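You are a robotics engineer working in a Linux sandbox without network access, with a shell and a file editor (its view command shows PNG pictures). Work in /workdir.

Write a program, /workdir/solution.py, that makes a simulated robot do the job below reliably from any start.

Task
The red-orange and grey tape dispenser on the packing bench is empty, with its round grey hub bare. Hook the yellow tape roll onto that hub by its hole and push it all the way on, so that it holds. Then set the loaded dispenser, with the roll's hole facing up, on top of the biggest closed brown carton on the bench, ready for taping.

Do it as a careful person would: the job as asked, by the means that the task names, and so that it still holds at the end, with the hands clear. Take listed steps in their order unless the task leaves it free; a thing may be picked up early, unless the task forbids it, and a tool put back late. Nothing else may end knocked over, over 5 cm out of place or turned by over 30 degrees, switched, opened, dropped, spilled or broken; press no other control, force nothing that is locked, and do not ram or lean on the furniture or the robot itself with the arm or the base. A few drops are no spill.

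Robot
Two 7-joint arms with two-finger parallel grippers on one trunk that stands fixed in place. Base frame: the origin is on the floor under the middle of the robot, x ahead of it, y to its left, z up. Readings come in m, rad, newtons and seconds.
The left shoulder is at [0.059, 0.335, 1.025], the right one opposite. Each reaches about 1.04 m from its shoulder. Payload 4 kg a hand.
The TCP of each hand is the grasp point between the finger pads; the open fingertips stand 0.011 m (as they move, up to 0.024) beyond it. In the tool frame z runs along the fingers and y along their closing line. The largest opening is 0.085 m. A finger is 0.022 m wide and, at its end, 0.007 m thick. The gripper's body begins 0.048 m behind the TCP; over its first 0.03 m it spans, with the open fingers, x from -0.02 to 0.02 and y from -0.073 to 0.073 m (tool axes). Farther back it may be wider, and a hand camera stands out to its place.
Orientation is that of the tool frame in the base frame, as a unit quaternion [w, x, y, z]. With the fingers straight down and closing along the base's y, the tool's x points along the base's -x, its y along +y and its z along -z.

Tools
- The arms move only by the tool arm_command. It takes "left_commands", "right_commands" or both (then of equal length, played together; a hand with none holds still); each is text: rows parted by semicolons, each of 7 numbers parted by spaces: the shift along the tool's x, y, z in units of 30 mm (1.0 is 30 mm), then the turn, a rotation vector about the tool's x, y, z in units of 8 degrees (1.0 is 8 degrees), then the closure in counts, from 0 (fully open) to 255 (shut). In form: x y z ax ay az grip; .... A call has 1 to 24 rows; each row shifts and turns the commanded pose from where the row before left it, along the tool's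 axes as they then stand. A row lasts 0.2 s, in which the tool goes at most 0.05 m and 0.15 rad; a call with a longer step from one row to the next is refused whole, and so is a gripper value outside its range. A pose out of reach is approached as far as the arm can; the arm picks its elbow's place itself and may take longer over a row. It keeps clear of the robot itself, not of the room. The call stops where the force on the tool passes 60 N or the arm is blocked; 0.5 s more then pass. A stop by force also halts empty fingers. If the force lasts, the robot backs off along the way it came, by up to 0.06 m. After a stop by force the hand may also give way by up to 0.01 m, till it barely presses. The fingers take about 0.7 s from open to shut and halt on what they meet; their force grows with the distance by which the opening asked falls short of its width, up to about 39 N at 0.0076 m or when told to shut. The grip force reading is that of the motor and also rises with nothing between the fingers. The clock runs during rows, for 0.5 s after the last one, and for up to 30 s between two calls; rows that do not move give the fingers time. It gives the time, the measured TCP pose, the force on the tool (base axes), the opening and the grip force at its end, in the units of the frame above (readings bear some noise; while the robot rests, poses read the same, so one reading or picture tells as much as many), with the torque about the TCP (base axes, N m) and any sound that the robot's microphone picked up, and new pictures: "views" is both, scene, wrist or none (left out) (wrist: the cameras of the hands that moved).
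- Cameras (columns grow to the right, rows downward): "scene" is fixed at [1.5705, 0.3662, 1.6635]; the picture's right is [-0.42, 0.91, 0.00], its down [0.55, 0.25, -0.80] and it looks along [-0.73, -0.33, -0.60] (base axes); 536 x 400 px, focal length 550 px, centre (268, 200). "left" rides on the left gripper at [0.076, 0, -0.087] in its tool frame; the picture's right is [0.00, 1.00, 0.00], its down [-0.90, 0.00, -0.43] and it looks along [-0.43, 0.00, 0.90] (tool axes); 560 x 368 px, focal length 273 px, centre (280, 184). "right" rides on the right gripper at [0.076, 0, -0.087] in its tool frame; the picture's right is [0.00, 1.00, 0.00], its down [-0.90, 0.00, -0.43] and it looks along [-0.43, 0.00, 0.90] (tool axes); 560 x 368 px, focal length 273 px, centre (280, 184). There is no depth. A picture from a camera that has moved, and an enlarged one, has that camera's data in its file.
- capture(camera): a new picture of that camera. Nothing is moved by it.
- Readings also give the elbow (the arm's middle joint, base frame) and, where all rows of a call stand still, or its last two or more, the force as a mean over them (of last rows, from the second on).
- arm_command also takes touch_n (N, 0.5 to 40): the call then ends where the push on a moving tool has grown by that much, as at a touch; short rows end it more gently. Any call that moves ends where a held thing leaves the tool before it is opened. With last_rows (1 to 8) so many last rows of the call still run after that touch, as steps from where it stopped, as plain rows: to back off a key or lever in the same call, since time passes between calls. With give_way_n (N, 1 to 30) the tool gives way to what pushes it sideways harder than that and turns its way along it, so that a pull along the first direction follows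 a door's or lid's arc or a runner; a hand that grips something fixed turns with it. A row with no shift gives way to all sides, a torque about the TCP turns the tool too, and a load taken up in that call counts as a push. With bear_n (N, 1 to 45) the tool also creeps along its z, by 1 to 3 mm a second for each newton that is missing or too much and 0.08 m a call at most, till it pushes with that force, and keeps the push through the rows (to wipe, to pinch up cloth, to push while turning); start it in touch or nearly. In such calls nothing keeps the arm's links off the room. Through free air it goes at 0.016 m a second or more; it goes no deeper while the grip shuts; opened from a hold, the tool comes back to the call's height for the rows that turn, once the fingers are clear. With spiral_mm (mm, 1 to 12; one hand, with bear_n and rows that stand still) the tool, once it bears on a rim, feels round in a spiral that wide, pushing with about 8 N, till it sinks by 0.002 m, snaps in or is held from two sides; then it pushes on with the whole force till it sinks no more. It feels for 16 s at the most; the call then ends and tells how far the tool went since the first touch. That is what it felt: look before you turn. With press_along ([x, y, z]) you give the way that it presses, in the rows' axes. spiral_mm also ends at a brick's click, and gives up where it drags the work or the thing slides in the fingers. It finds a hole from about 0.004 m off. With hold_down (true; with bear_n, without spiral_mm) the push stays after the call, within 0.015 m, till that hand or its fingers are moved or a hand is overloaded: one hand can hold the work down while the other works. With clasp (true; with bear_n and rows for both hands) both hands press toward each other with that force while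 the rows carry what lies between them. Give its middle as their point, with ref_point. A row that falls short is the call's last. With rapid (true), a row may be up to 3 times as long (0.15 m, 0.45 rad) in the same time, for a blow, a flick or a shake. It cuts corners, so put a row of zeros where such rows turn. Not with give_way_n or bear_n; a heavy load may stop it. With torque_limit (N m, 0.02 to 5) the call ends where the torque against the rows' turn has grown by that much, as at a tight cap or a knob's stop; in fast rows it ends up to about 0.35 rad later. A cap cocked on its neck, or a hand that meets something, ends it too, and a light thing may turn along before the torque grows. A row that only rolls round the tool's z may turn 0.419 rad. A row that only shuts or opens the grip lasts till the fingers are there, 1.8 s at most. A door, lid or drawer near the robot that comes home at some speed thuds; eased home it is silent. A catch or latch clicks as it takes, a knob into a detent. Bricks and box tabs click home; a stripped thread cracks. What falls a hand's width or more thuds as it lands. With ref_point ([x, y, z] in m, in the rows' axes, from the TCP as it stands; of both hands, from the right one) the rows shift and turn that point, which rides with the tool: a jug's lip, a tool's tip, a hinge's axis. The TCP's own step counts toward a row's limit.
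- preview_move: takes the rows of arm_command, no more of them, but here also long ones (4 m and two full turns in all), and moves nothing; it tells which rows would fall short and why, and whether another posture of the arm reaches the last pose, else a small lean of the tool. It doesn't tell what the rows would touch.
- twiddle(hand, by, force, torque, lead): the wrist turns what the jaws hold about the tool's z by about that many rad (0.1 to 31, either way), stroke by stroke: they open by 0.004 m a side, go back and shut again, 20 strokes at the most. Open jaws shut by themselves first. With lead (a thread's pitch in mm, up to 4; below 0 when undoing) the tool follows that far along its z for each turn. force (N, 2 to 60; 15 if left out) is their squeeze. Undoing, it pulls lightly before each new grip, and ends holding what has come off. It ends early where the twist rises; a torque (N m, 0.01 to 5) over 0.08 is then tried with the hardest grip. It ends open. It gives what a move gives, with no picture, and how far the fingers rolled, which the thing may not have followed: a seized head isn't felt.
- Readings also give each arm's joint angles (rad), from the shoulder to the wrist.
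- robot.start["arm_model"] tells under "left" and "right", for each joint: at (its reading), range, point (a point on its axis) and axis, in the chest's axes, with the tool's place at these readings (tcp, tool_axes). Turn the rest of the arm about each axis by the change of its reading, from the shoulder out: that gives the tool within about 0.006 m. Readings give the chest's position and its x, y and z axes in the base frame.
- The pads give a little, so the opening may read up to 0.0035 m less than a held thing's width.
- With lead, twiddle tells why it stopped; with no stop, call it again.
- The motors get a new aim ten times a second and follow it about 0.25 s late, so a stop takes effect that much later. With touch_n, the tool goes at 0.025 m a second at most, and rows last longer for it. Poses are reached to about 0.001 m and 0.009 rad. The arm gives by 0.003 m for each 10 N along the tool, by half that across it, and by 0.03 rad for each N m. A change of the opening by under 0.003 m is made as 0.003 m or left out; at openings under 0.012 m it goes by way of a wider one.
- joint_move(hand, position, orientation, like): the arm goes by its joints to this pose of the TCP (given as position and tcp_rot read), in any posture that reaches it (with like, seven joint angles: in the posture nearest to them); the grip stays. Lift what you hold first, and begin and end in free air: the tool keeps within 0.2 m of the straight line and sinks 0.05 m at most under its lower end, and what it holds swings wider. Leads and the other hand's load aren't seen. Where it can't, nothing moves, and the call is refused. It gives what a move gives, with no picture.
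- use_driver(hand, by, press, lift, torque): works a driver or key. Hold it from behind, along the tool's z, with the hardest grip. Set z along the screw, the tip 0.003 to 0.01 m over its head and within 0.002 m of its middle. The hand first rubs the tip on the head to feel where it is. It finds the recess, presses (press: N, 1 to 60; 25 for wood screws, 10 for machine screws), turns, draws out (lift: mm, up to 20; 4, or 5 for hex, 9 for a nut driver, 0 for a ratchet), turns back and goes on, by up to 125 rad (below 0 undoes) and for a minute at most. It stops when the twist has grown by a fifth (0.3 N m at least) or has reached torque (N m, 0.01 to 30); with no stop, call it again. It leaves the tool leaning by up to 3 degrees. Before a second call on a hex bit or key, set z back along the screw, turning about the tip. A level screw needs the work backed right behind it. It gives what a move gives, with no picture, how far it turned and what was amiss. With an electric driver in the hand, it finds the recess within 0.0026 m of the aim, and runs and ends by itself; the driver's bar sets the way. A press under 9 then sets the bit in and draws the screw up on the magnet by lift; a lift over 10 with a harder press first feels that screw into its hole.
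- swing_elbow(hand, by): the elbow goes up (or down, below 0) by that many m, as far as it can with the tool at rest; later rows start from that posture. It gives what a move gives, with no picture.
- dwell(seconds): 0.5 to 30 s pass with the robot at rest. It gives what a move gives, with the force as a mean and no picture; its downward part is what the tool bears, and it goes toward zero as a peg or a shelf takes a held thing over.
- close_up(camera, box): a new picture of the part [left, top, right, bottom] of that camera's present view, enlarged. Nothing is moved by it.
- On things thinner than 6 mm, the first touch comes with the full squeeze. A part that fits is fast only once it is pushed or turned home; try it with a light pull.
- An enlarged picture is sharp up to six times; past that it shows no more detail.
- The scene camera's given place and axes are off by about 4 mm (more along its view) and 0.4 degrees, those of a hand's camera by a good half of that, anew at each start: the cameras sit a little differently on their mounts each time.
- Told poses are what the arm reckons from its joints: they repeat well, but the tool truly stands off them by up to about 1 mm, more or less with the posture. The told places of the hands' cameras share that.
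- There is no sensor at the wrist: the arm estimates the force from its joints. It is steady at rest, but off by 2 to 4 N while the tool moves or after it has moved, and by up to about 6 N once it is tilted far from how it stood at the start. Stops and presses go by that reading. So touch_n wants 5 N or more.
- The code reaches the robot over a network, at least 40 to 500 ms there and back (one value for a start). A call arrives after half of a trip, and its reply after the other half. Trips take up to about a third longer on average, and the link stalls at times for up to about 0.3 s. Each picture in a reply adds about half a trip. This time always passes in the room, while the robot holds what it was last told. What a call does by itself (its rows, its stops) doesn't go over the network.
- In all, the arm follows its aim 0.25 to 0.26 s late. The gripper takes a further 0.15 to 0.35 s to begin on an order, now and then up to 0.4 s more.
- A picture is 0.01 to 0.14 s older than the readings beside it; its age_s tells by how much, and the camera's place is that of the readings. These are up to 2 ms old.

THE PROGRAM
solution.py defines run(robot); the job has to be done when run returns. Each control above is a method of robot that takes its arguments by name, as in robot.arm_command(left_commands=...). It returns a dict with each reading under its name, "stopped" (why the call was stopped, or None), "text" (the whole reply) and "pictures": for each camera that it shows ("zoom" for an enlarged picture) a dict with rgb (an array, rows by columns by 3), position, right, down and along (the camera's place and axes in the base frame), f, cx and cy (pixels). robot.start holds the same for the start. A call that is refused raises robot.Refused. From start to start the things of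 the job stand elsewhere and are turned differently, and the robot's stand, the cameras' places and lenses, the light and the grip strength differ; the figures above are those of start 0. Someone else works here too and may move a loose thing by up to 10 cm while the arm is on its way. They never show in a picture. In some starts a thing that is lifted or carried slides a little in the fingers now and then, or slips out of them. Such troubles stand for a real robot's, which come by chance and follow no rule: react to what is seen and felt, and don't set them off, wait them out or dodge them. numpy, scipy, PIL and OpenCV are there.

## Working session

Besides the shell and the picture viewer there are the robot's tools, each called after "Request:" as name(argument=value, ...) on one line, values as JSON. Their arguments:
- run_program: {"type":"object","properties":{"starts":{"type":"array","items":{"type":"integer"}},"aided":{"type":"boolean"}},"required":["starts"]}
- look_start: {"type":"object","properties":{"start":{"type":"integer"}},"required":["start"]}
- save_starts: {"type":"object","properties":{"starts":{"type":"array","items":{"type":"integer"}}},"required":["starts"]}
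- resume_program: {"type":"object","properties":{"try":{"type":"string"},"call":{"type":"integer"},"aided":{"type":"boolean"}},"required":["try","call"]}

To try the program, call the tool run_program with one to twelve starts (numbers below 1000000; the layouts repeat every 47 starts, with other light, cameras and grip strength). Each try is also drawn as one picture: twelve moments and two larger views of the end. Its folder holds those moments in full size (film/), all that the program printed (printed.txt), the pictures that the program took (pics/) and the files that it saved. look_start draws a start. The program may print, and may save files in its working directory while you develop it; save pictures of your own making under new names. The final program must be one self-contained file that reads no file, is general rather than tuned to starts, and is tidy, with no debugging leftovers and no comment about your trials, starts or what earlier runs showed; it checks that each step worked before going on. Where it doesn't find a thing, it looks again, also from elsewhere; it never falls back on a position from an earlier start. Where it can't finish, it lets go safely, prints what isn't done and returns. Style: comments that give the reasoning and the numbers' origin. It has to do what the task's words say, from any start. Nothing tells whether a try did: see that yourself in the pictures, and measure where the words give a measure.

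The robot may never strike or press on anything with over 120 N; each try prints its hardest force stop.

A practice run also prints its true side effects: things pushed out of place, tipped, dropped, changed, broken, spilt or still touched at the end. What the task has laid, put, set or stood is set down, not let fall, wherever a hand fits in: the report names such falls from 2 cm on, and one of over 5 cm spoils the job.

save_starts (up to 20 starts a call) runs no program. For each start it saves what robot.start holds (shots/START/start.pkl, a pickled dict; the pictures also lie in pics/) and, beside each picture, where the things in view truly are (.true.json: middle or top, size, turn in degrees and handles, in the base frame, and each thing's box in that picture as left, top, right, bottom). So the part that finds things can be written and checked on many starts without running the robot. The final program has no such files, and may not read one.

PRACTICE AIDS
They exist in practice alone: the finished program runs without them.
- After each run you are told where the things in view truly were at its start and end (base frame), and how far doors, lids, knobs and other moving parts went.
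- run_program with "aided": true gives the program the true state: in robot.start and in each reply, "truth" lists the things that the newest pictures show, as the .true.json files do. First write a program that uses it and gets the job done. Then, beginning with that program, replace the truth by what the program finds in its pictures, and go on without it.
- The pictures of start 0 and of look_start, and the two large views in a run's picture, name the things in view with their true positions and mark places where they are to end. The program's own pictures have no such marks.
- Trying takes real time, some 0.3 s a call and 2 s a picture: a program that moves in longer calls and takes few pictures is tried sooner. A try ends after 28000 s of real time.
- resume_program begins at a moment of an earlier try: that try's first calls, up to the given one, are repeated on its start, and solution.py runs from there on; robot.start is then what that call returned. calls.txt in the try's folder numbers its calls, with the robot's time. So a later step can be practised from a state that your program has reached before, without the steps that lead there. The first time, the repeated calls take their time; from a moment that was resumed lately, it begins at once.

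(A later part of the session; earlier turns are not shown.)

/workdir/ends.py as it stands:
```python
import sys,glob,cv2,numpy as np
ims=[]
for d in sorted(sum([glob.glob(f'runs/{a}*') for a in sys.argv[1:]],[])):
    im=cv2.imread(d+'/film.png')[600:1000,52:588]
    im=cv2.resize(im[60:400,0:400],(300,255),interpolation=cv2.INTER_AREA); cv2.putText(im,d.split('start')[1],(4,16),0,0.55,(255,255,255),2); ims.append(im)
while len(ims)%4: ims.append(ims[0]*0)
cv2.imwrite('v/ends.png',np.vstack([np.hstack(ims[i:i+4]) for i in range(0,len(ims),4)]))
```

```bash
cd /workdir && sed -n 860,1303p solution.py
```

```text
        for forward, inward, lean in ((0.22, 0.2, 40), (0.0, 0.3, 20), (0.15, -0.05, 30)):
            for arm in self.arms:
                shift = [forward, -inward * np.sign(arm.shoulder[1]), 0]
                arm.go(pose(arm.rest[:3, 3] + shift, tool_rotation(0, lean * DEG)))
                view = self.view(arm)
                arm.go(arm.rest)
                yield [view]

    def survey(self):
        """Finds the things of the job afresh, and the clutter round them."""
        sightings, found, views = collections.defaultdict(list), {}, []

        def seek(thing, levels, screens=()):
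            known = [self.where[thing]] if thing in self.where else []
            for level in levels:
                guesses = [frame for frame in known if level_of(frame) == level]
                sightings[thing] += [thing.find(view, level, screens, guesses) for view in fresh]
            frame = most_agreed(sightings[thing], known)
            if frame is not None:
                found[thing] = frame

        for fresh in self.lookouts():
            views += fresh
            seek(LOADED, [BENCH, CARTON_TOP] if self.push_home in self.done else [BENCH])
            things = [LOADED] if LOADED in found else [BARE, ROLL]
            for thing in set(things) - {LOADED}:
                seek(thing, [BENCH])
            if BARE in found and ROLL in found and apart(found[BARE], found[ROLL]) < ROLL_OUTER:
                things = [LOADED]             # side by side they would be farther apart
            seek(BIG_CARTON, [BENCH], solids_of({t: found[t] for t in things if t in found}))
            missing = [thing.name for thing in things + [BIG_CARTON] if thing not in found]
            if not missing:
                self.where = {thing: found[thing] for thing in things + [BIG_CARTON]}
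                self.clutter = Clutter(views, solids_of(self.where))
                return
        raise Setback("not found: " + ", ".join(missing))

    def screens(self, thing):
        """What may hide a thing from a camera: the other things, held or not."""
        held = [solid for arm in self.arms if arm.load for solid in arm.load.solids(arm.tool)]
        return solids_of(self.where, but=thing) + held

    def look_for(self, thing, view):
        """Searches a view round a thing's last place. Returns the pose and its support."""
        hands = [solid for arm in self.arms for solid in hand_solids(arm.tool, arm.width)
                 if solid.distance(view.eye) > 0.3]           # not the hand that takes the picture
        return thing.find_again(view, self.where[thing], self.screens(thing) + hands)

    def follow(self, thing, view):
        """Measures a thing in a close view. Tells whether it was still about where it had been.

        If that view doesn't show it, the scene camera and the free hands look for it.
        """
        before = self.where[thing]
        frame, support = thing.refit(view, before, self.screens(thing), LEVEL, 0.02)
        if support <= SEEN:
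            frame, support = self.look_for(thing, view)
        if support > SEEN:
            self.where[thing] = frame
            return apart(frame, before) < FAR_ERROR
        for arm in [None] + [arm for arm in self.arms if not arm.load]:
            frame, support = self.look_for(thing, self.view(arm))
            if support > SEEN and apart(frame, before) < FAR_ERROR:
                return True
            if support > SEEN:
                self.where[thing] = frame
                return False
        raise Setback(f"the {thing.name} is no longer where it was")

    def glance(self):
        """Notes what the scene camera shows to have been moved, so that no hand runs into it.

        Tells whether all is as it was.
        """
        view, unmoved = self.view(), True
        for thing, before in self.where.items():
            frame, support = self.look_for(thing, view)
            if support > SEEN and apart(frame, before) > FAR_ERROR:
                self.where[thing], unmoved = frame, False
        return unmoved

    def calibrate(self, arm, view, thing):
        """Sets a hand camera's place right by the height at which it has just seen a thing.

        The given place is off by up to 9 mm along the view. What is left over is the thing's own.
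        """
        along, frame = np.array(view.picture["along"]), self.where[thing]
        shift = arm.camera_shift + (level_of(frame) - frame[2, 3]) / along[2]
        shift = np.clip(shift, -0.009, 0.009)
        self.where[thing] = shifted(frame, (shift - arm.camera_shift) * along)
        arm.camera_shift = shift

    def check_hold(self, arm, view):
        """Measures how the load sits in the fingers now: it may have slid."""
        load = arm.load
        frame, support = IN_HAND[load.thing].refit(view, load.frame(arm.tool), (), FREE, 0.012)
        if support < SEEN:
            raise Setback(f"the {load.thing.name} doesn't sit in the fingers as it should")
        load.hold = np.linalg.inv(frame) @ arm.tool

    # -- Planning --
    def ways(self, thing):
        return [Way(0, arm, hold, width, None)
                for arm in self.arms for hold, width in pinches(thing)]

    def goal(self, thing):
        """Where the job wants the roll or the loaded dispenser."""
        if thing is ROLL:
            return raised(self.where[BARE], THREADED)
        return raised(self.where[BIG_CARTON], CARTON[2])

    def placing(self, way, thing, target):
        """The easiest stance that has a thing at a target, as (effort, tool pose)."""
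        leeway = OFF_MIDDLE if target[2, 3] > BENCH + 0.1 else 0.0
        effort, tool = stance(way.arm, target, way.hold, way.width + PLAY,
                              solids_of(self.where, but=thing), self.clutter, thing, leeway)
        if tool is None or apart(way.arm.within_reach(tool, thing), tool) > leeway + 1e-6:
            return np.inf, None
        return effort, tool

    def plan(self, thing, origin, target, ways):
        """The easiest of these ways to carry a thing from one pose to another; None if none."""
        others, best = solids_of(self.where, but=thing), Way(np.inf, *[None] * 4)
        for way in ways:
            effort, tool = stance(way.arm, origin, way.hold, way.width + PLAY,
                                  others + thing.solids(origin), self.clutter, thing)
            if effort < best.effort:
                # What is too heavy to lift that far out is first drawn in along the bench.
                draw = (way.arm.within_reach(tool, thing) - tool)[:3, 3]
                if draw.any() and gap(points_of(thing.solids(origin)) + draw, others) < 0.01:
                    continue
                effort += self.placing(way, thing, target)[0]
                if effort < best.effort:
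                    best = way._replace(effort=effort, tool=tool)
        return best if best.arm else None

    def meeting_place(self, thing, target, effort):
        """A bare spot where a thing can change hands, each leg within an effort; None if none."""
        origin, others, ways = self.where[thing], solids_of(self.where, but=thing), self.ways(thing)
        spots = on_plane(BENCH)[::7, ::7].reshape(-1, 3)
        spots = [spot for spot in spots if self.clutter.bare_radius(spot) > thing.sweep - 0.02
                 and gap(spot[None], others) > thing.sweep + MARGIN]
        # Both arms work at ease round (0.70, 0): 0.72 m from either shoulder.
        for spot in sorted(spots, key=lambda spot: np.hypot(spot[0] - 0.70, spot[1]))[:20]:
            place = pose(spot, origin[:3, :3])
            legs = (self.plan(thing, *leg, ways) for leg in ((origin, place), (place, target)))
            if all(way and way.effort < effort for way in legs):
                return place
        return None

    # -- Moving --
    def clears(self, arm, tools):
        """Whether a hand and its load keep their distance from everything at these poses."""
        points = points_of(hand_solids(np.eye(4), arm.width))
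        if arm.load:
            thing, frame = arm.load.thing, arm.load.frame(np.eye(4))
            rings = [circle(radius, 0, 36) for radius in np.arange(thing.sweep, 0, -0.02)]
            points = np.vstack([points, at(frame, np.vstack(rings))])
        points = np.vstack([at(tool, points) for tool in tools])
        room = gap(points, solids_of(self.where) + [self.clutter])
        return min(room, points[:, 2].min() - BENCH) > MARGIN

    def travel(self, arm, goal):
        """Goes up, across and down, no higher than it takes to pass everything."""
        for other in self.arms:
            if other is not arm and goal is not arm.rest and apart(other.aim, other.rest) > 0.05:
                self.travel(other, other.rest)
        start, thing = arm.aim, arm.load.thing if arm.load else None
        lowest = (max if arm.load else min)(start[2, 3], goal[2, 3])      # a load is carried level
        for height in np.arange(min(lowest, 1.1), 1.11, 0.01):
            a, b = (arm.within_reach(raised(end, max(height - end[2, 3], 0)), thing)
                    for end in (start, goal))
            if self.clears(arm, between(a, b, 20)):
                break
        for waypoint in (a, b, goal):
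            arm.go(waypoint, 0.025 if arm.load else 0.04)

    def over(self, arm, target):
        """The easiest tool pose that has the hand's load at a target."""
        load = arm.load
        tool = self.placing(Way(0, arm, load.hold, load.width, None), load.thing, target)[1]
        if tool is None:
            raise Setback(f"the {load.thing.name} can't be put there as it is held")
        return tool

    # -- Picking up and putting down --
    def take(self, thing, target):
        """Picks a thing up with a hand and a hold that also suit the target. Returns the arm."""
        for _ in range(4):
            way = self.plan(thing, self.where[thing], target, self.ways(thing))
            if way is None:
                raise Setback(f"no hand has the room or the reach to carry the {thing.name}")
            arm = way.arm
            self.travel(arm, raised(way.tool, HOVER))
            arm.jaws(way.width + PLAY)
            self.glance()
            view = self.view(arm)
            if self.follow(thing, view):
                self.calibrate(arm, view, thing)
                way = self.plan(thing, self.where[thing], target, [way])
                if way and apart(way.tool, arm.aim) < 0.04:
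                    break
        else:
            raise Setback(f"the {thing.name} doesn't stay in sight")
        arm.go(raised(way.tool, 0.04), 0.015)
        if arm.feel(way.tool, 0.004):
            raise Setback(f"a finger met something on its way to the {thing.name}")
        arm.jaws(0)
        if abs(arm.width - way.width) > 0.007:                # the pads give by up to 3.5 mm
            raise Setback(f"the fingers didn't get the {thing.name} by its wall")
        frame = self.where.pop(thing)
        arm.load = Load(thing, np.linalg.inv(frame) @ arm.tool, frame, arm.width)
        arm.go(arm.within_reach(raised(arm.aim, 0.02), thing), 0.007)
        return arm

    def fetch(self, thing):
        """Picks a thing up for its goal. Where no one hand reaches both well, they take turns."""
        target = self.goal(thing)
        way = self.plan(thing, self.where[thing], target, self.ways(thing))
        if way is None or way.effort > 8:                     # an arm at the end of its reach
            place = self.meeting_place(thing, target, way.effort - 3 if way else np.inf)
            if place is not None:
                self.carry(self.take(thing, place), place)
        return self.take(thing, target)

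    def let_go(self, arm):
        """Opens the fingers and draws them straight up out of the thing."""
        load = arm.load
        self.where[load.thing] = load.frame(arm.tool)
        arm.jaws(load.width + PLAY)
        arm.go(raised(arm.aim, HOVER), 0.015)

    def set_down(self, arm, position):
        """Lowers the load till it stands at a position. Tells whether it came to stand there."""
        tool = arm.load.levelled(arm.tool, position)
        arm.go(raised(tool, 0.02), 0.01)
        # A touch more than 9 mm from the right height is a touch of something else.
        if arm.feel(raised(tool, -0.015)) and abs(arm.tool[2, 3] - tool[2, 3]) < 0.009:
            self.let_go(arm)
            return True
        arm.go(raised(tool, 0.03), 0.01)
        return False

    def carry(self, arm, target):
        """Sets a hand's load down at a pose on the bench, or back where it was."""
        for _ in range(4):
            tool = arm.within_reach(self.over(arm, target), arm.load.thing)
            self.travel(arm, raised(tool, 0.025))
            self.check_hold(arm, self.view(arm))
            if self.glance() and self.set_down(arm, target[:3, 3]):
                return
        raise Setback(f"the {arm.load.thing.name} doesn't come to stand")

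    # -- The three steps --
    def sight_hub(self, arm):
        """Measures the held roll and the hub in one picture, so that the camera's error cancels.

        Over the hub the roll would hide it, so the hand stands 0.13 m to the side, which brings
        the hub out beside the fingers. Tells whether the dispenser was still where it had been.
        """
        tool = self.over(arm, self.goal(ROLL))
        aside = unit((arm.load.frame(tool)[:3, 3] - tool[:3, 3]) * [1, 1, 0])
        beside = shifted(tool, 0.13 * aside - 0.04 * unit(tool[:3, 2] * [1, 1, 0]) + 0.07 * UP)
        while not self.clears(arm, [arm.within_reach(beside)]):
            beside = raised(beside, 0.01)
        self.travel(arm, arm.within_reach(beside))
        view = self.view(arm)
        self.check_hold(arm, view)
        if not self.follow(BARE, view):
            return False
        hub, support = HUB.refit(view, self.where[BARE], arm.load.solids(arm.tool), SHIFTING, 0.009)
        if support > SEEN:
            self.where[BARE] = hub
        return True

    def thread_roll(self):
        """Hooks the roll onto the hub, as far as the finger in its hole lets it go."""
        arm = self.fetch(ROLL)
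        for hand in self.arms:
            hand.heard_snap = False
        for _ in range(5):
            if not any(self.sight_hub(arm) for _ in range(3)):
                break
            rim = at(self.where[BARE], HUB_TOP * UP)
            self.travel(arm, arm.load.levelled(arm.tool, rim + 0.035 * UP))
            self.check_hold(arm, self.view(arm))
            entry = arm.load.levelled(arm.tool, rim)
            arm.go(raised(entry, 0.012), 0.01)
            # The roll sinks 35 mm before the finger meets the hub, and 68 mm where there is no hub.
            # Its hole clears the hub by just 2 mm a side, so it may stop short on the rim or a rib.
            if arm.feel(raised(entry, -0.059)) and entry[2, 3] - arm.tool[2, 3] < 0.028:
                arm.feel_for_hole()
            if 0.015 < entry[2, 3] - arm.tool[2, 3] < 0.055:
                arm.go(raised(arm.aim, 0.003))
                self.let_go(arm)
                del self.where[ROLL]
                self.where[LOADED] = standing(self.where.pop(BARE))
                return
            arm.go(raised(entry, 0.035), 0.01)
        raise Setback("the roll doesn't go onto the hub")

    def push_home(self):
        """Pushes the roll down with both fingertips, harder and harder till it snaps in."""
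        for _ in range(3):
            seat, solids = raised(standing(self.where[LOADED]), SEAT), solids_of(self.where)
            ways = [(*stance(arm, seat, hold, OPEN, solids, self.clutter), arm)
                    for arm in self.arms for hold in pushes()]
            _, tool, arm = min(ways, key=lambda way: way[0])
            if tool is None:
                raise Setback("no hand has the room to push the roll on")
            self.travel(arm, raised(tool, HOVER))
            arm.jaws(OPEN)
            view = self.view(arm)
            roll, support = ROLL.refit(view, seat, bare_solids(self.where[LOADED]), LEVEL, 0.02)
            if support > SEEN and apart(roll, seat) < 0.02:
                break
            self.follow(LOADED, view)
        else:
            raise Setback("the roll isn't on the hub")
        off = (roll - seat)[:3, 3] * [1, 1, 0]
        tool, self.where[LOADED] = shifted(tool, off), shifted(self.where[LOADED], off)
        arm.go(raised(tool, roll[2, 3] - seat[2, 3] + 0.015), 0.015)
        arm.feel(raised(tool, -0.01))
        touching = raised(tool, arm.tool[2, 3] - tool[2, 3])
        for force in (20, 30, 40, 50, 55):                    # a push fit takes up to 45 N
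            arm.press(touching, force)
            snapped = any(hand.heard_snap for hand in self.arms)
            if snapped:
                break
        proud = arm.tool[2, 3] - tool[2, 3]
        arm.go(raised(tool, HOVER), 0.015)
        if abs(proud) > 0.005:
            raise Setback("the roll isn't all the way on")
        if not snapped:
            print("No snap was heard, but the roll lies at its seat and goes no farther.")

    def sight_carton(self, arm):
        """Measures the carton under the held dispenser. Tells whether it was still there.

        Only the scene camera sees it now. That camera errs by up to 3 cm, but alike for the roll
        just above the carton, whose place the hand knows.
        """
        view, held, before = self.view(), arm.load.frame(arm.tool), self.where[BIG_CARTON]
        fingers = finger_solids(arm.tool, arm.width)
        seen, support = IN_HAND[LOADED].fit(view, held, fingers, SHIFTING[:2], FAR_ERROR)
        if support > SEEN:
            view = View(camera_moved(view.picture, (held - seen)[:3, 3]), view.wood)
        frame, support = self.look_for(BIG_CARTON, view)
        # The load hides much of the top, whose edges are the plainest. So less support will do to
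        # confirm the place where the carton was seen as the load was picked up.
        if support > SEEN:
            self.where[BIG_CARTON] = frame
        elif support < SEEN / 2 or apart(frame, before) > FAR_ERROR:
            raise Setback("the big carton is no longer where it was")
        return apart(frame, before) < FAR_ERROR

    def deliver(self):
        """Sets the loaded dispenser on the middle of the carton, or as near it as the arm can."""
        def spot():
            tool = self.over(arm, self.goal(LOADED))
            return arm.within_reach(shifted(tool, -arm.load.frame(tool)[:3, :3] @ LOADED_MIDDLE),
                                    LOADED)

        arm = self.fetch(LOADED)
        for _ in range(5):
            self.travel(arm, raised(spot(), 0.025))
            self.check_hold(arm, self.view(arm))
            if self.sight_carton(arm):
                x, y, _ = arm.load.frame(spot())[:3, 3]
                if self.set_down(arm, [x, y, CARTON_TOP]):
                    return
        raise Setback("the dispenser doesn't come to stand on the carton")

    # -- The whole --
    def review(self):
        """Surveys the bench and strikes from the steps done those that turn out not to be."""
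        self.survey()
        if LOADED not in self.where:
            self.done.clear()
            return
        self.done.add(self.thread_roll)
        off = at(self.where[LOADED], LOADED_MIDDLE) - self.goal(LOADED)[:3, 3]
        if np.linalg.norm(off) > OFF_MIDDLE + FAR_ERROR:
            self.done.discard(self.deliver)

    def left_to_do(self):
        return [step for step in self.steps if step not in self.done]

    def work(self):
        for step in self.left_to_do():
            step()
            self.done.add(step)

    def unload(self, arm):
        """Puts a hand's load back, or failing that down on whatever is under it."""
        try:
            self.carry(arm, arm.load.origin)
        except Setback:
            if arm.load:
                arm.feel(raised(arm.aim, BENCH - 0.01 - arm.load.frame(arm.aim)[2, 3]))
                self.let_go(arm)

    def stand_back(self, arm):
        """Empties a hand and takes it straight up, then out of the way."""
        if arm.load:
            self.unload(arm)
        if apart(arm.aim, arm.rest) > 0.01:
            if arm.opening == 0:
                arm.jaws(min(arm.width + PLAY, OPEN))
            arm.go(arm.within_reach(raised(arm.aim, max(0.93 - arm.aim[2, 3], 0))), 0.02)
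            self.travel(arm, arm.rest)
        arm.jaws(OPEN)

    def attempt(self, action, *arguments, tries=1):
        """Tells whether an action worked within so many tries, and prints what went wrong."""
        for _ in range(tries):
            try:
                action(*arguments)
                return True
            except (Setback, self.robot.Refused) as setback:
                print("Setback:", setback)
        return False


def run(robot):
    """Looks, does what is left to do, and looks again, till the job is seen to be done."""
    job = Job(robot)
    for arm in job.arms:
        job.attempt(arm.unfold)
    for rounds_left in reversed(range(ROUNDS)):
        seen = job.attempt(job.review, tries=2)
        go_on = seen and rounds_left and job.left_to_do()
        if go_on:
            job.attempt(job.work)
        for arm in job.arms:
            job.attempt(job.stand_back, arm, tries=3)
        if not go_on:
            break
    if job.left_to_do():
        print("Not done:", "; ".join(job.steps[step] for step in job.left_to_do()))
    elif not seen:
        print("Not confirmed: the loaded dispenser was set down, but isn't seen on the big carton.")
    else:
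        print("Done: the loaded dispenser stands on the big carton.")
```

```bash
cd /workdir && cp solution.py final_v2.py && python3 ends.py 040 && ls -la v/ends.png && cat runs/040_start10*/printed.txt | sort | uniq -c
```

```text
-rw-r--r-- 1 agent agent 1452039 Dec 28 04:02 v/ends.png
     12 Done: the loaded dispenser stands on the big carton.
```

View /workdir/v/ends.png

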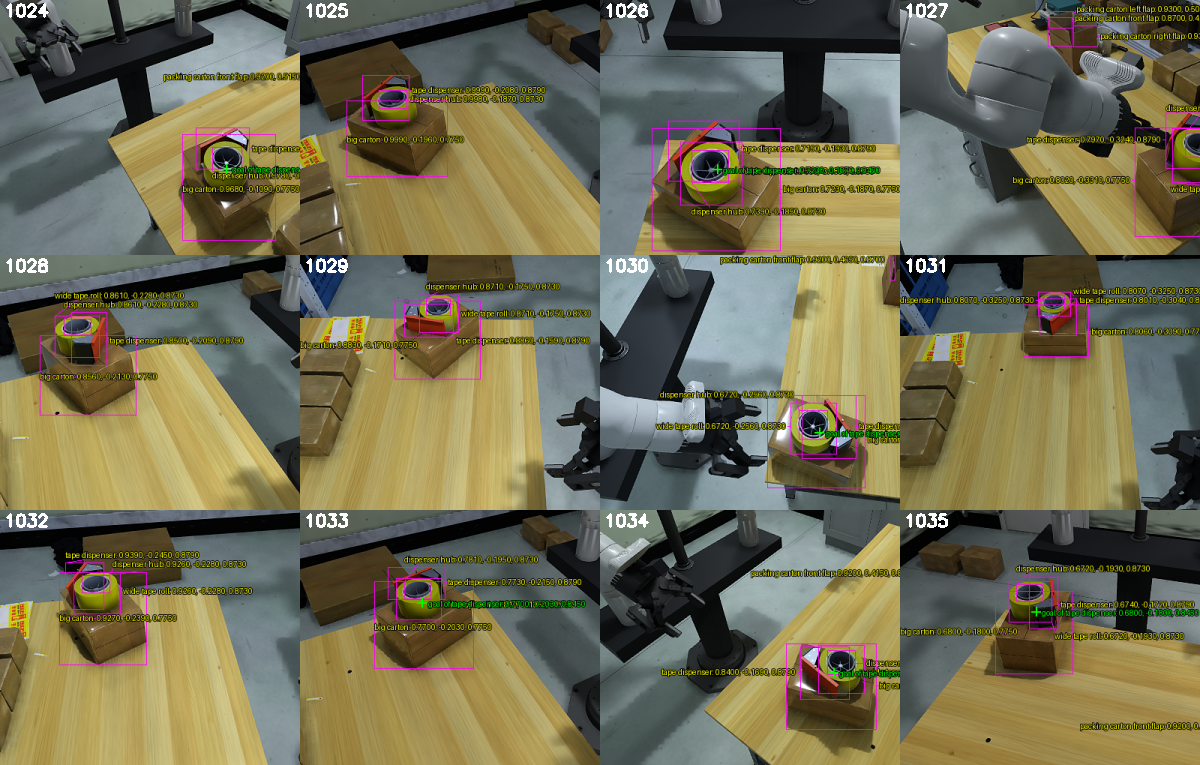

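Request:
run_program(starts=[1036,1037,1038,1039,1040,1041,1042,1043,1044,1045,1046,1047], aided=false)

```text
start 1036: the program ran to its end; ended at 135 s after 64 calls; force stops 0; side effects: none; picture: runs/041_start1036/film.png
truly, at the start (base frame, m): dispenser hub middle [0.643, 0.074, 0.743], turned to -0.0 degrees (shut 0.0, open 360.0); tape dispenser middle [0.648, 0.053, 0.749], turned -134.0 degrees; big carton middle [0.832, -0.19, 0.775], turned -116.0 degrees
truly, at the end (base frame, m): dispenser hub middle [0.841, -0.178, 0.873], turned to -0.3 degrees (shut 0.0, open 360.0); tape dispenser middle [0.84, -0.199, 0.879], turned -150.0 degrees; big carton middle [0.832, -0.19, 0.775], turned -116.0 degrees; packing carton front flap middle [0.87, 0.465, 0.87], turned to 6.0 degrees (shut -90.0, open 60.0); wide tape roll middle [0.841, -0.178, 0.873], turned -126.0 degrees; packing carton right flap middle [0.93, 0.38, 0.866], turned to 5.0 degrees (shut -90.0, open 60.0)
truly, parts that move: dispenser hub turns from 0 (shut) to 360 (open) degrees: -0 at the start, -0.3 to 1.9 on the way, -0.3 at the end; packing carton front flap turns from -90 (shut) to 60 (open) degrees: 6 at the start, 6 to 6 on the way, 6 at the end; packing carton right flap turns from -90 (shut) to 60 (open) degrees: 5 at the start, 5 to 5 on the way, 5 at the end; packing carton left flap turns from -90 (shut) to 60 (open) degrees: 7 at the start, 7 to 7 on the way, 7 at the end; packing carton back flap turns from -90 (shut) to 60 (open) degrees: 4 at the start, 4 to 4 on the way, 4 at the end; parcel scale tare button slides from 0 (shut) to 2 (open) mm: -0 at the start, -0 to -0 on the way, -0 at the end; sheet end turns from -120 (shut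) to 120 (open) degrees: 0 at the start, 0 to 0 on the way, 0 at the end
Done: the loaded dispenser stands on the big carton.

start 1037: the program ran to its end; ended at 132 s after 65 calls; force stops 0; side effects: none; picture: runs/041_start1037/film.png
truly, at the start (base frame, m): dispenser hub middle [0.808, -0.019, 0.743], turned to -0.0 degrees (shut 0.0, open 360.0); tape dispenser middle [0.827, -0.029, 0.749], turned -84.0 degrees; big carton middle [0.74, -0.286, 0.775], turned 47.0 degrees
truly, at the end (base frame, m): dispenser hub middle [0.734, -0.275, 0.873], turned to -4.9 degrees (shut 0.0, open 360.0); tape dispenser middle [0.751, -0.288, 0.879], turned -93.0 degrees; big carton middle [0.74, -0.286, 0.775], turned 47.0 degrees; wide tape roll middle [0.734, -0.275, 0.873], turned -118.0 degrees; packing carton front flap middle [0.92, 0.415, 0.87], turned to 6.0 degrees (shut -90.0, open 60.0)
truly, parts that move: dispenser hub turns from 0 (shut) to 360 (open) degrees: -0 at the start, -4.9 to -0 on the way, -4.9 at the end; packing carton front flap turns from -90 (shut) to 60 (open) degrees: 6 at the start, 6 to 6 on the way, 6 at the end; packing carton right flap turns from -90 (shut) to 60 (open) degrees: 5 at the start, 5 to 5 on the way, 5 at the end; packing carton back flap turns from -90 (shut) to 60 (open) degrees: 4 at the start, 4 to 4 on the way, 4 at the end; packing carton left flap turns from -90 (shut) to 60 (open) degrees: 7 at the start, 7 to 7 on the way, 7 at the end
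Done: the loaded dispenser stands on the big carton.

start 1038: the program ran to its end; ended at 154 s after 63 calls; force stops 0; side effects: none; picture: runs/041_start1038/film.png
truly, at the start (base frame, m): dispenser hub middle [0.924, 0.094, 0.743], turned to -0.0 degrees (shut 0.0, open 360.0); tape dispenser middle [0.94, 0.08, 0.749], turned -99.0 degrees; big carton middle [0.643, -0.197, 0.775], turned -89.0 degrees; wide tape roll middle [0.72, 0.28, 0.74], turned -90.0 degrees
truly, at the end (base frame, m): dispenser hub middle [0.645, -0.182, 0.873], turned to -5.4 degrees (shut 0.0, open 360.0); tape dispenser middle [0.652, -0.202, 0.879], turned -129.0 degrees; big carton middle [0.643, -0.197, 0.775], turned -89.0 degrees; wide tape roll middle [0.645, -0.182, 0.873], turned -148.0 degrees; packing carton front flap middle [0.92, 0.465, 0.87], turned to 6.0 degrees (shut -90.0, open 60.0)
truly, parts that move: dispenser hub turns from 0 (shut) to 360 (open) degrees: -0 at the start, -5.6 to 3.2 on the way, -5.4 at the end; packing carton front flap turns from -90 (shut) to 60 (open) degrees: 6 at the start, 6 to 6 on the way, 6 at the end; packing carton right flap turns from -90 (shut) to 60 (open) degrees: 5 at the start, 5 to 5 on the way, 5 at the end; packing carton back flap turns from -90 (shut) to 60 (open) degrees: 4 at the start, 4 to 4 on the way, 4 at the end; packing carton left flap turns from -90 (shut) to 60 (open) degrees: 7 at the start, 7 to 7 on the way, 7 at the end; sheet end turns from -120 (shut) to 120 (open) degrees: 0 at the start, 0 to 0 on the way, 0 at the end
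Done: the loaded dispenser stands on the big carton.

start 1039: the program ran to its end; ended at 137 s after 64 calls; force stops 0; side effects: none; picture: runs/041_start1039/film.png
truly, at the start (base frame, m): dispenser hub middle [0.845, 0.062, 0.743], turned to -0.0 degrees (shut 0.0, open 360.0); tape dispenser middle [0.865, 0.07, 0.749], turned -35.0 degrees; big carton middle [0.828, -0.273, 0.775], turned -79.0 degrees
truly, at the end (base frame, m): dispenser hub middle [0.816, -0.269, 0.873], turned to 1.4 degrees (shut 0.0, open 360.0); tape dispenser middle [0.837, -0.269, 0.879], turned -58.0 degrees; big carton middle [0.828, -0.273, 0.775], turned -79.0 degrees; wide tape roll middle [0.816, -0.269, 0.873], turned -130.0 degrees; packing carton front flap middle [0.87, 0.465, 0.87], turned to 6.0 degrees (shut -90.0, open 60.0); packing carton right flap middle [0.93, 0.381, 0.866], turned to 5.0 degrees (shut -90.0, open 60.0)
truly, parts that move: dispenser hub turns from 0 (shut) to 360 (open) degrees: -0 at the start, -5.4 to 2.5 on the way, 1.4 at the end; packing carton front flap turns from -90 (shut) to 60 (open) degrees: 6 at the start, 6 to 6 on the way, 6 at the end; packing carton right flap turns from -90 (shut) to 60 (open) degrees: 5 at the start, 5 to 5 on the way, 5 at the end; packing carton back flap turns from -90 (shut) to 60 (open) degrees: 4 at the start, 4 to 4 on the way, 4 at the end; packing carton left flap turns from -90 (shut) to 60 (open) degrees: 7 at the start, 7 to 7 on the way, 7 at the end; sheet end turns from -120 (shut) to 120 (open) degrees: 0 at the start, 0 to 0 on the way, 0 at the end; sheet end turns from -120 (shut) to 120 (open) degrees: 0 at the start, 0 to 0 on the way, 0 at the end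; sheet end turns from -120 (shut) to 120 (open) degrees: -0 at the start, -0 to -0 on the way, -0 at the end
Done: the loaded dispenser stands on the big carton.

start 1040: the program ran to its end; ended at 141 s after 65 calls; force stops 0; side effects: none; picture: runs/041_start1040/film.png
truly, at the start (base frame, m): dispenser hub middle [0.615, -0.061, 0.743], turned to -0.0 degrees (shut 0.0, open 360.0); tape dispenser middle [0.61, -0.04, 0.749], turned 45.0 degrees; big carton middle [0.828, -0.276, 0.775], turned -97.0 degrees; wide tape roll middle [0.67, 0.23, 0.74], turned -90.0 degrees
truly, at the end (base frame, m): dispenser hub middle [0.824, -0.288, 0.873], turned to 12.6 degrees (shut 0.0, open 360.0); tape dispenser middle [0.832, -0.268, 0.879], turned 10.0 degrees; big carton middle [0.828, -0.276, 0.775], turned -97.0 degrees; wide tape roll middle [0.824, -0.288, 0.873], turned -144.0 degrees; packing carton front flap middle [0.87, 0.415, 0.87], turned to 6.0 degrees (shut -90.0, open 60.0); packing carton right flap middle [0.93, 0.33, 0.866], turned to 5.0 degrees (shut -90.0, open 60.0); packing carton left flap middle [0.93, 0.5, 0.866], turned to 7.0 degrees (shut -90.0, open 60.0)
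truly, parts that move: dispenser hub turns from 0 (shut) to 360 (open) degrees: -0 at the start, -0 to 12.6 on the way, 12.6 at the end; packing carton front flap turns from -90 (shut) to 60 (open) degrees: 6 at the start, 6 to 6 on the way, 6 at the end; packing carton right flap turns from -90 (shut) to 60 (open) degrees: 5 at the start, 5 to 5 on the way, 5 at the end; packing carton left flap turns from -90 (shut) to 60 (open) degrees: 7 at the start, 7 to 7 on the way, 7 at the end; packing carton back flap turns from -90 (shut) to 60 (open) degrees: 4 at the start, 4 to 4 on the way, 4 at the end
Done: the loaded dispenser stands on the big carton.

start 1041: the program ran to its end; ended at 143 s after 66 calls; force stops 0; side effects: none; picture: runs/041_start1041/film.png
truly, at the start (base frame, m): dispenser hub middle [0.641, 0.07, 0.743], turned to -0.0 degrees (shut 0.0, open 360.0); tape dispenser middle [0.62, 0.071, 0.749], turned 119.0 degrees; big carton middle [0.921, -0.134, 0.775], turned -92.0 degrees; wide tape roll middle [0.67, 0.28, 0.74], turned -90.0 degrees
truly, at the end (base frame, m): dispenser hub middle [0.932, -0.145, 0.873], turned to 5.0 degrees (shut 0.0, open 360.0); tape dispenser middle [0.914, -0.133, 0.879], turned 90.0 degrees; big carton middle [0.921, -0.134, 0.775], turned -92.0 degrees; packing carton front flap middle [0.87, 0.465, 0.87], turned to 6.0 degrees (shut -90.0, open 60.0); packing carton right flap middle [0.93, 0.38, 0.866], turned to 5.0 degrees (shut -90.0, open 60.0)
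truly, parts that move: dispenser hub turns from 0 (shut) to 360 (open) degrees: -0 at the start, -2.5 to 5 on the way, 5 at the end; packing carton front flap turns from -90 (shut) to 60 (open) degrees: 6 at the start, 6 to 6 on the way, 6 at the end; packing carton right flap turns from -90 (shut) to 60 (open) degrees: 5 at the start, 5 to 5 on the way, 5 at the end; packing carton left flap turns from -90 (shut) to 60 (open) degrees: 7 at the start, 7 to 7 on the way, 7 at the end; packing carton back flap turns from -90 (shut) to 60 (open) degrees: 4 at the start, 4 to 4 on the way, 4 at the end; parcel scale tare button slides from 0 (shut) to 2 (open) mm: -0 at the start, -0 to -0 on the way, -0 at the end; sheet end turns from -120 (shut) to 120 (open) degrees: 0 at the start, 0 to 0 on the way, 0 at the end; sheet end turns from -120 (shut) to 120 (open) degrees: 0 at the start, 0 to 0 on the way, 0 at the end
Done: the loaded dispenser stands on the big carton.

start 1042: the program ran to its end; ended at 149 s after 65 calls; force stops 0; side effects: none; picture: runs/041_start1042/film.png
truly, at the start (base frame, m): dispenser hub middle [0.626, 0.189, 0.743], turned to -0.0 degrees (shut 0.0, open 360.0); tape dispenser middle [0.63, 0.168, 0.749], turned -137.0 degrees; big carton middle [0.958, -0.171, 0.775], turned 62.0 degrees; wide tape roll middle [0.72, 0.33, 0.74], turned -90.0 degrees
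truly, at the end (base frame, m): dispenser hub middle [0.967, -0.16, 0.873], turned to 2.4 degrees (shut 0.0, open 360.0); tape dispenser middle [0.961, -0.181, 0.879], turned -162.0 degrees; big carton middle [0.958, -0.171, 0.775], turned 62.0 degrees; packing carton front flap middle [0.92, 0.515, 0.87], turned to 6.0 degrees (shut -90.0, open 60.0)
truly, parts that move: dispenser hub turns from 0 (shut) to 360 (open) degrees: -0 at the start, -3.1 to 5.1 on the way, 2.4 at the end; packing carton front flap turns from -90 (shut) to 60 (open) degrees: 6 at the start, 6 to 6 on the way, 6 at the end; packing carton right flap turns from -90 (shut) to 60 (open) degrees: 5 at the start, 5 to 5 on the way, 5 at the end; packing carton left flap turns from -90 (shut) to 60 (open) degrees: 7 at the start, 7 to 7 on the way, 7 at the end; packing carton back flap turns from -90 (shut) to 60 (open) degrees: 4 at the start, 4 to 4 on the way, 4 at the end; sheet end turns from -120 (shut) to 120 (open) degrees: 0 at the start, 0 to 0 on the way, 0 at the end; sheet end turns from -120 (shut) to 120 (open) degrees: 0 at the start, 0 to 0 on the way, 0 at the end; sheet end turns from -120 (shut) to 120 (open) degrees: 0 at the start, 0 to 0 on the way, 0 at the end
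Done: the loaded dispenser stands on the big carton.

start 1043: the program ran to its end; ended at 156 s after 66 calls; force stops 0; side effects: none; picture: runs/041_start1043/film.png
truly, at the start (base frame, m): dispenser hub middle [0.591, -0.134, 0.743], turned to -0.0 degrees (shut 0.0, open 360.0); tape dispenser middle [0.612, -0.14, 0.749], turned -72.0 degrees; big carton middle [0.96, -0.183, 0.775], turned -78.0 degrees; wide tape roll middle [0.72, 0.28, 0.74], turned -90.0 degrees
truly, at the end (base frame, m): dispenser hub middle [0.948, -0.175, 0.873], turned to -3.5 degrees (shut 0.0, open 360.0); tape dispenser middle [0.968, -0.182, 0.879], turned -77.0 degrees; big carton middle [0.96, -0.183, 0.775], turned -78.0 degrees; packing carton front flap middle [0.92, 0.465, 0.87], turned to 6.0 degrees (shut -90.0, open 60.0)
truly, parts that move: dispenser hub turns from 0 (shut) to 360 (open) degrees: -0 at the start, -3.5 to 1.8 on the way, -3.5 at the end; packing carton front flap turns from -90 (shut) to 60 (open) degrees: 6 at the start, 6 to 6 on the way, 6 at the end; packing carton right flap turns from -90 (shut) to 60 (open) degrees: 5 at the start, 5 to 5 on the way, 5 at the end; packing carton back flap turns from -90 (shut) to 60 (open) degrees: 4 at the start, 4 to 4 on the way, 4 at the end; packing carton left flap turns from -90 (shut) to 60 (open) degrees: 7 at the start, 7 to 7 on the way, 7 at the end; sheet end turns from -120 (shut) to 120 (open) degrees: 0 at the start, 0 to 0 on the way, 0 at the end; sheet end turns from -120 (shut) to 120 (open) degrees: -0 at the start, -0 to -0 on the way, -0 at the end; sheet end turns from -120 (shut) to 120 (open) degrees: 0 at the start, 0 to 0 on the way, 0 at the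 end
Done: the loaded dispenser stands on the big carton.

start 1044: the program ran to its end; ended at 168 s after 68 calls; force stops 0; side effects: none; picture: runs/041_start1044/film.png
truly, at the start (base frame, m): dispenser hub middle [0.6, -0.008, 0.743], turned to -0.0 degrees (shut 0.0, open 360.0); tape dispenser middle [0.621, -0.009, 0.749], turned -60.0 degrees; big carton middle [0.695, -0.243, 0.775], turned -15.0 degrees
truly, at the end (base frame, m): dispenser hub middle [0.689, -0.236, 0.873], turned to -8.7 degrees (shut 0.0, open 360.0); tape dispenser middle [0.709, -0.243, 0.879], turned -77.0 degrees; big carton middle [0.695, -0.243, 0.775], turned -15.0 degrees; wide tape roll middle [0.689, -0.236, 0.873], turned -144.0 degrees; packing carton front flap middle [0.87, 0.465, 0.87], turned to 6.0 degrees (shut -90.0, open 60.0); packing carton right flap middle [0.93, 0.38, 0.866], turned to 5.0 degrees (shut -90.0, open 60.0)
truly, parts that move: dispenser hub turns from 0 (shut) to 360 (open) degrees: -0 at the start, -8.7 to -0 on the way, -8.7 at the end; packing carton front flap turns from -90 (shut) to 60 (open) degrees: 6 at the start, 6 to 6 on the way, 6 at the end; packing carton right flap turns from -90 (shut) to 60 (open) degrees: 5 at the start, 5 to 5 on the way, 5 at the end; packing carton back flap turns from -90 (shut) to 60 (open) degrees: 4 at the start, 4 to 4 on the way, 4 at the end; packing carton left flap turns from -90 (shut) to 60 (open) degrees: 7 at the start, 7 to 7 on the way, 7 at the end
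Done: the loaded dispenser stands on the big carton.

start 1045: the program ran to its end; ended at 133 s after 64 calls; force stops 0; side effects: none; picture: runs/041_start1045/film.png
truly, at the start (base frame, m): dispenser hub middle [0.84, 0.101, 0.743], turned to -0.0 degrees (shut 0.0, open 360.0); tape dispenser middle [0.82, 0.107, 0.749], turned 105.0 degrees; big carton middle [0.809, -0.133, 0.775], turned 28.0 degrees; wide tape roll middle [0.72, 0.33, 0.74], turned -90.0 degrees
truly, at the end (base frame, m): dispenser hub middle [0.822, -0.142, 0.873], turned to -0.9 degrees (shut 0.0, open 360.0); tape dispenser middle [0.801, -0.136, 0.879], turned 107.0 degrees; big carton middle [0.809, -0.133, 0.775], turned 28.0 degrees; wide tape roll middle [0.822, -0.142, 0.873], turned -103.0 degrees; packing carton front flap middle [0.92, 0.515, 0.87], turned to 6.0 degrees (shut -90.0, open 60.0)
truly, parts that move: dispenser hub turns from 0 (shut) to 360 (open) degrees: -0 at the start, -5.9 to 0.1 on the way, -0.9 at the end; packing carton front flap turns from -90 (shut) to 60 (open) degrees: 6 at the start, 6 to 6 on the way, 6 at the end; packing carton right flap turns from -90 (shut) to 60 (open) degrees: 5 at the start, 5 to 5 on the way, 5 at the end; packing carton left flap turns from -90 (shut) to 60 (open) degrees: 7 at the start, 7 to 7 on the way, 7 at the end; packing carton back flap turns from -90 (shut) to 60 (open) degrees: 4 at the start, 4 to 4 on the way, 4 at the end; sheet end turns from -120 (shut) to 120 (open) degrees: 0 at the start, 0 to 0 on the way, 0 at the end
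Done: the loaded dispenser stands on the big carton.

start 1046: the program ran to its end; ended at 143 s after 64 calls; force stops 0; side effects: none; picture: runs/041_start1046/film.png
truly, at the start (base frame, m): dispenser hub middle [0.591, -0.084, 0.743], turned to -0.0 degrees (shut 0.0, open 360.0); tape dispenser middle [0.598, -0.064, 0.749], turned 13.0 degrees; big carton middle [0.907, -0.255, 0.775], turned 134.0 degrees
truly, at the end (base frame, m): dispenser hub middle [0.897, -0.257, 0.873], turned to -5.8 degrees (shut 0.0, open 360.0); tape dispenser middle [0.913, -0.243, 0.879], turned -17.0 degrees; big carton middle [0.907, -0.255, 0.775], turned 134.0 degrees; packing carton front flap middle [0.87, 0.465, 0.87], turned to 6.0 degrees (shut -90.0, open 60.0); wide tape roll middle [0.897, -0.257, 0.873], turned -155.0 degrees; packing carton right flap middle [0.93, 0.38, 0.866], turned to 5.0 degrees (shut -90.0, open 60.0)
truly, parts that move: dispenser hub turns from 0 (shut) to 360 (open) degrees: -0 at the start, -7.6 to 0.2 on the way, -5.8 at the end; packing carton front flap turns from -90 (shut) to 60 (open) degrees: 6 at the start, 6 to 6 on the way, 6 at the end; packing carton right flap turns from -90 (shut) to 60 (open) degrees: 5 at the start, 5 to 5 on the way, 5 at the end; packing carton back flap turns from -90 (shut) to 60 (open) degrees: 4 at the start, 4 to 4 on the way, 4 at the end; packing carton left flap turns from -90 (shut) to 60 (open) degrees: 7 at the start, 7 to 7 on the way, 7 at the end; sheet end turns from -120 (shut) to 120 (open) degrees: 0 at the start, 0 to 0 on the way, 0 at the end; sheet end turns from -120 (shut) to 120 (open) degrees: 0 at the start, 0 to 0 on the way, 0 at the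 end; sheet end turns from -120 (shut) to 120 (open) degrees: 0 at the start, 0 to 0 on the way, 0 at the end
Done: the loaded dispenser stands on the big carton.

start 1047: the program ran to its end; ended at 132 s after 65 calls; force stops 0; side effects: none; picture: runs/041_start1047/film.png
truly, at the start (base frame, m): dispenser hub middle [0.756, 0.057, 0.743], turned to -0.0 degrees (shut 0.0, open 360.0); tape dispenser middle [0.765, 0.076, 0.749], turned 7.0 degrees; big carton middle [0.873, -0.285, 0.775], turned 36.0 degrees
truly, at the end (base frame, m): dispenser hub middle [0.859, -0.286, 0.873], turned to 7.9 degrees (shut 0.0, open 360.0); tape dispenser middle [0.879, -0.279, 0.879], turned -37.0 degrees; big carton middle [0.873, -0.285, 0.775], turned 36.0 degrees; wide tape roll middle [0.859, -0.286, 0.873], turned -146.0 degrees; packing carton front flap middle [0.87, 0.415, 0.87], turned to 6.0 degrees (shut -90.0, open 60.0); packing carton right flap middle [0.93, 0.33, 0.866], turned to 5.0 degrees (shut -90.0, open 60.0); packing carton left flap middle [0.93, 0.5, 0.866], turned to 7.0 degrees (shut -90.0, open 60.0)
truly, parts that move: dispenser hub turns from 0 (shut) to 360 (open) degrees: -0 at the start, -0.5 to 7.9 on the way, 7.9 at the end; packing carton front flap turns from -90 (shut) to 60 (open) degrees: 6 at the start, 6 to 6 on the way, 6 at the end; packing carton right flap turns from -90 (shut) to 60 (open) degrees: 5 at the start, 5 to 5 on the way, 5 at the end; packing carton left flap turns from -90 (shut) to 60 (open) degrees: 7 at the start, 7 to 7 on the way, 7 at the end; packing carton back flap turns from -90 (shut) to 60 (open) degrees: 4 at the start, 4 to 4 on the way, 4 at the end; sheet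 end turns from -120 (shut) to 120 (open) degrees: 0 at the start, 0 to 0 on the way, 0 at the end; sheet end turns from -120 (shut) to 120 (open) degrees: 0 at the start, 0 to 0 on the way, 0 at the end; sheet end turns from -120 (shut) to 120 (open) degrees: 0 at the start, 0 to 0 on the way, 0 at the end
Done: the loaded dispenser stands on the big carton.
```

```bash
cd /workdir && python3 ends.py 041 && cat runs/041_start10*/printed.txt | sort | uniq -c
```

```text
     12 Done: the loaded dispenser stands on the big carton.
```

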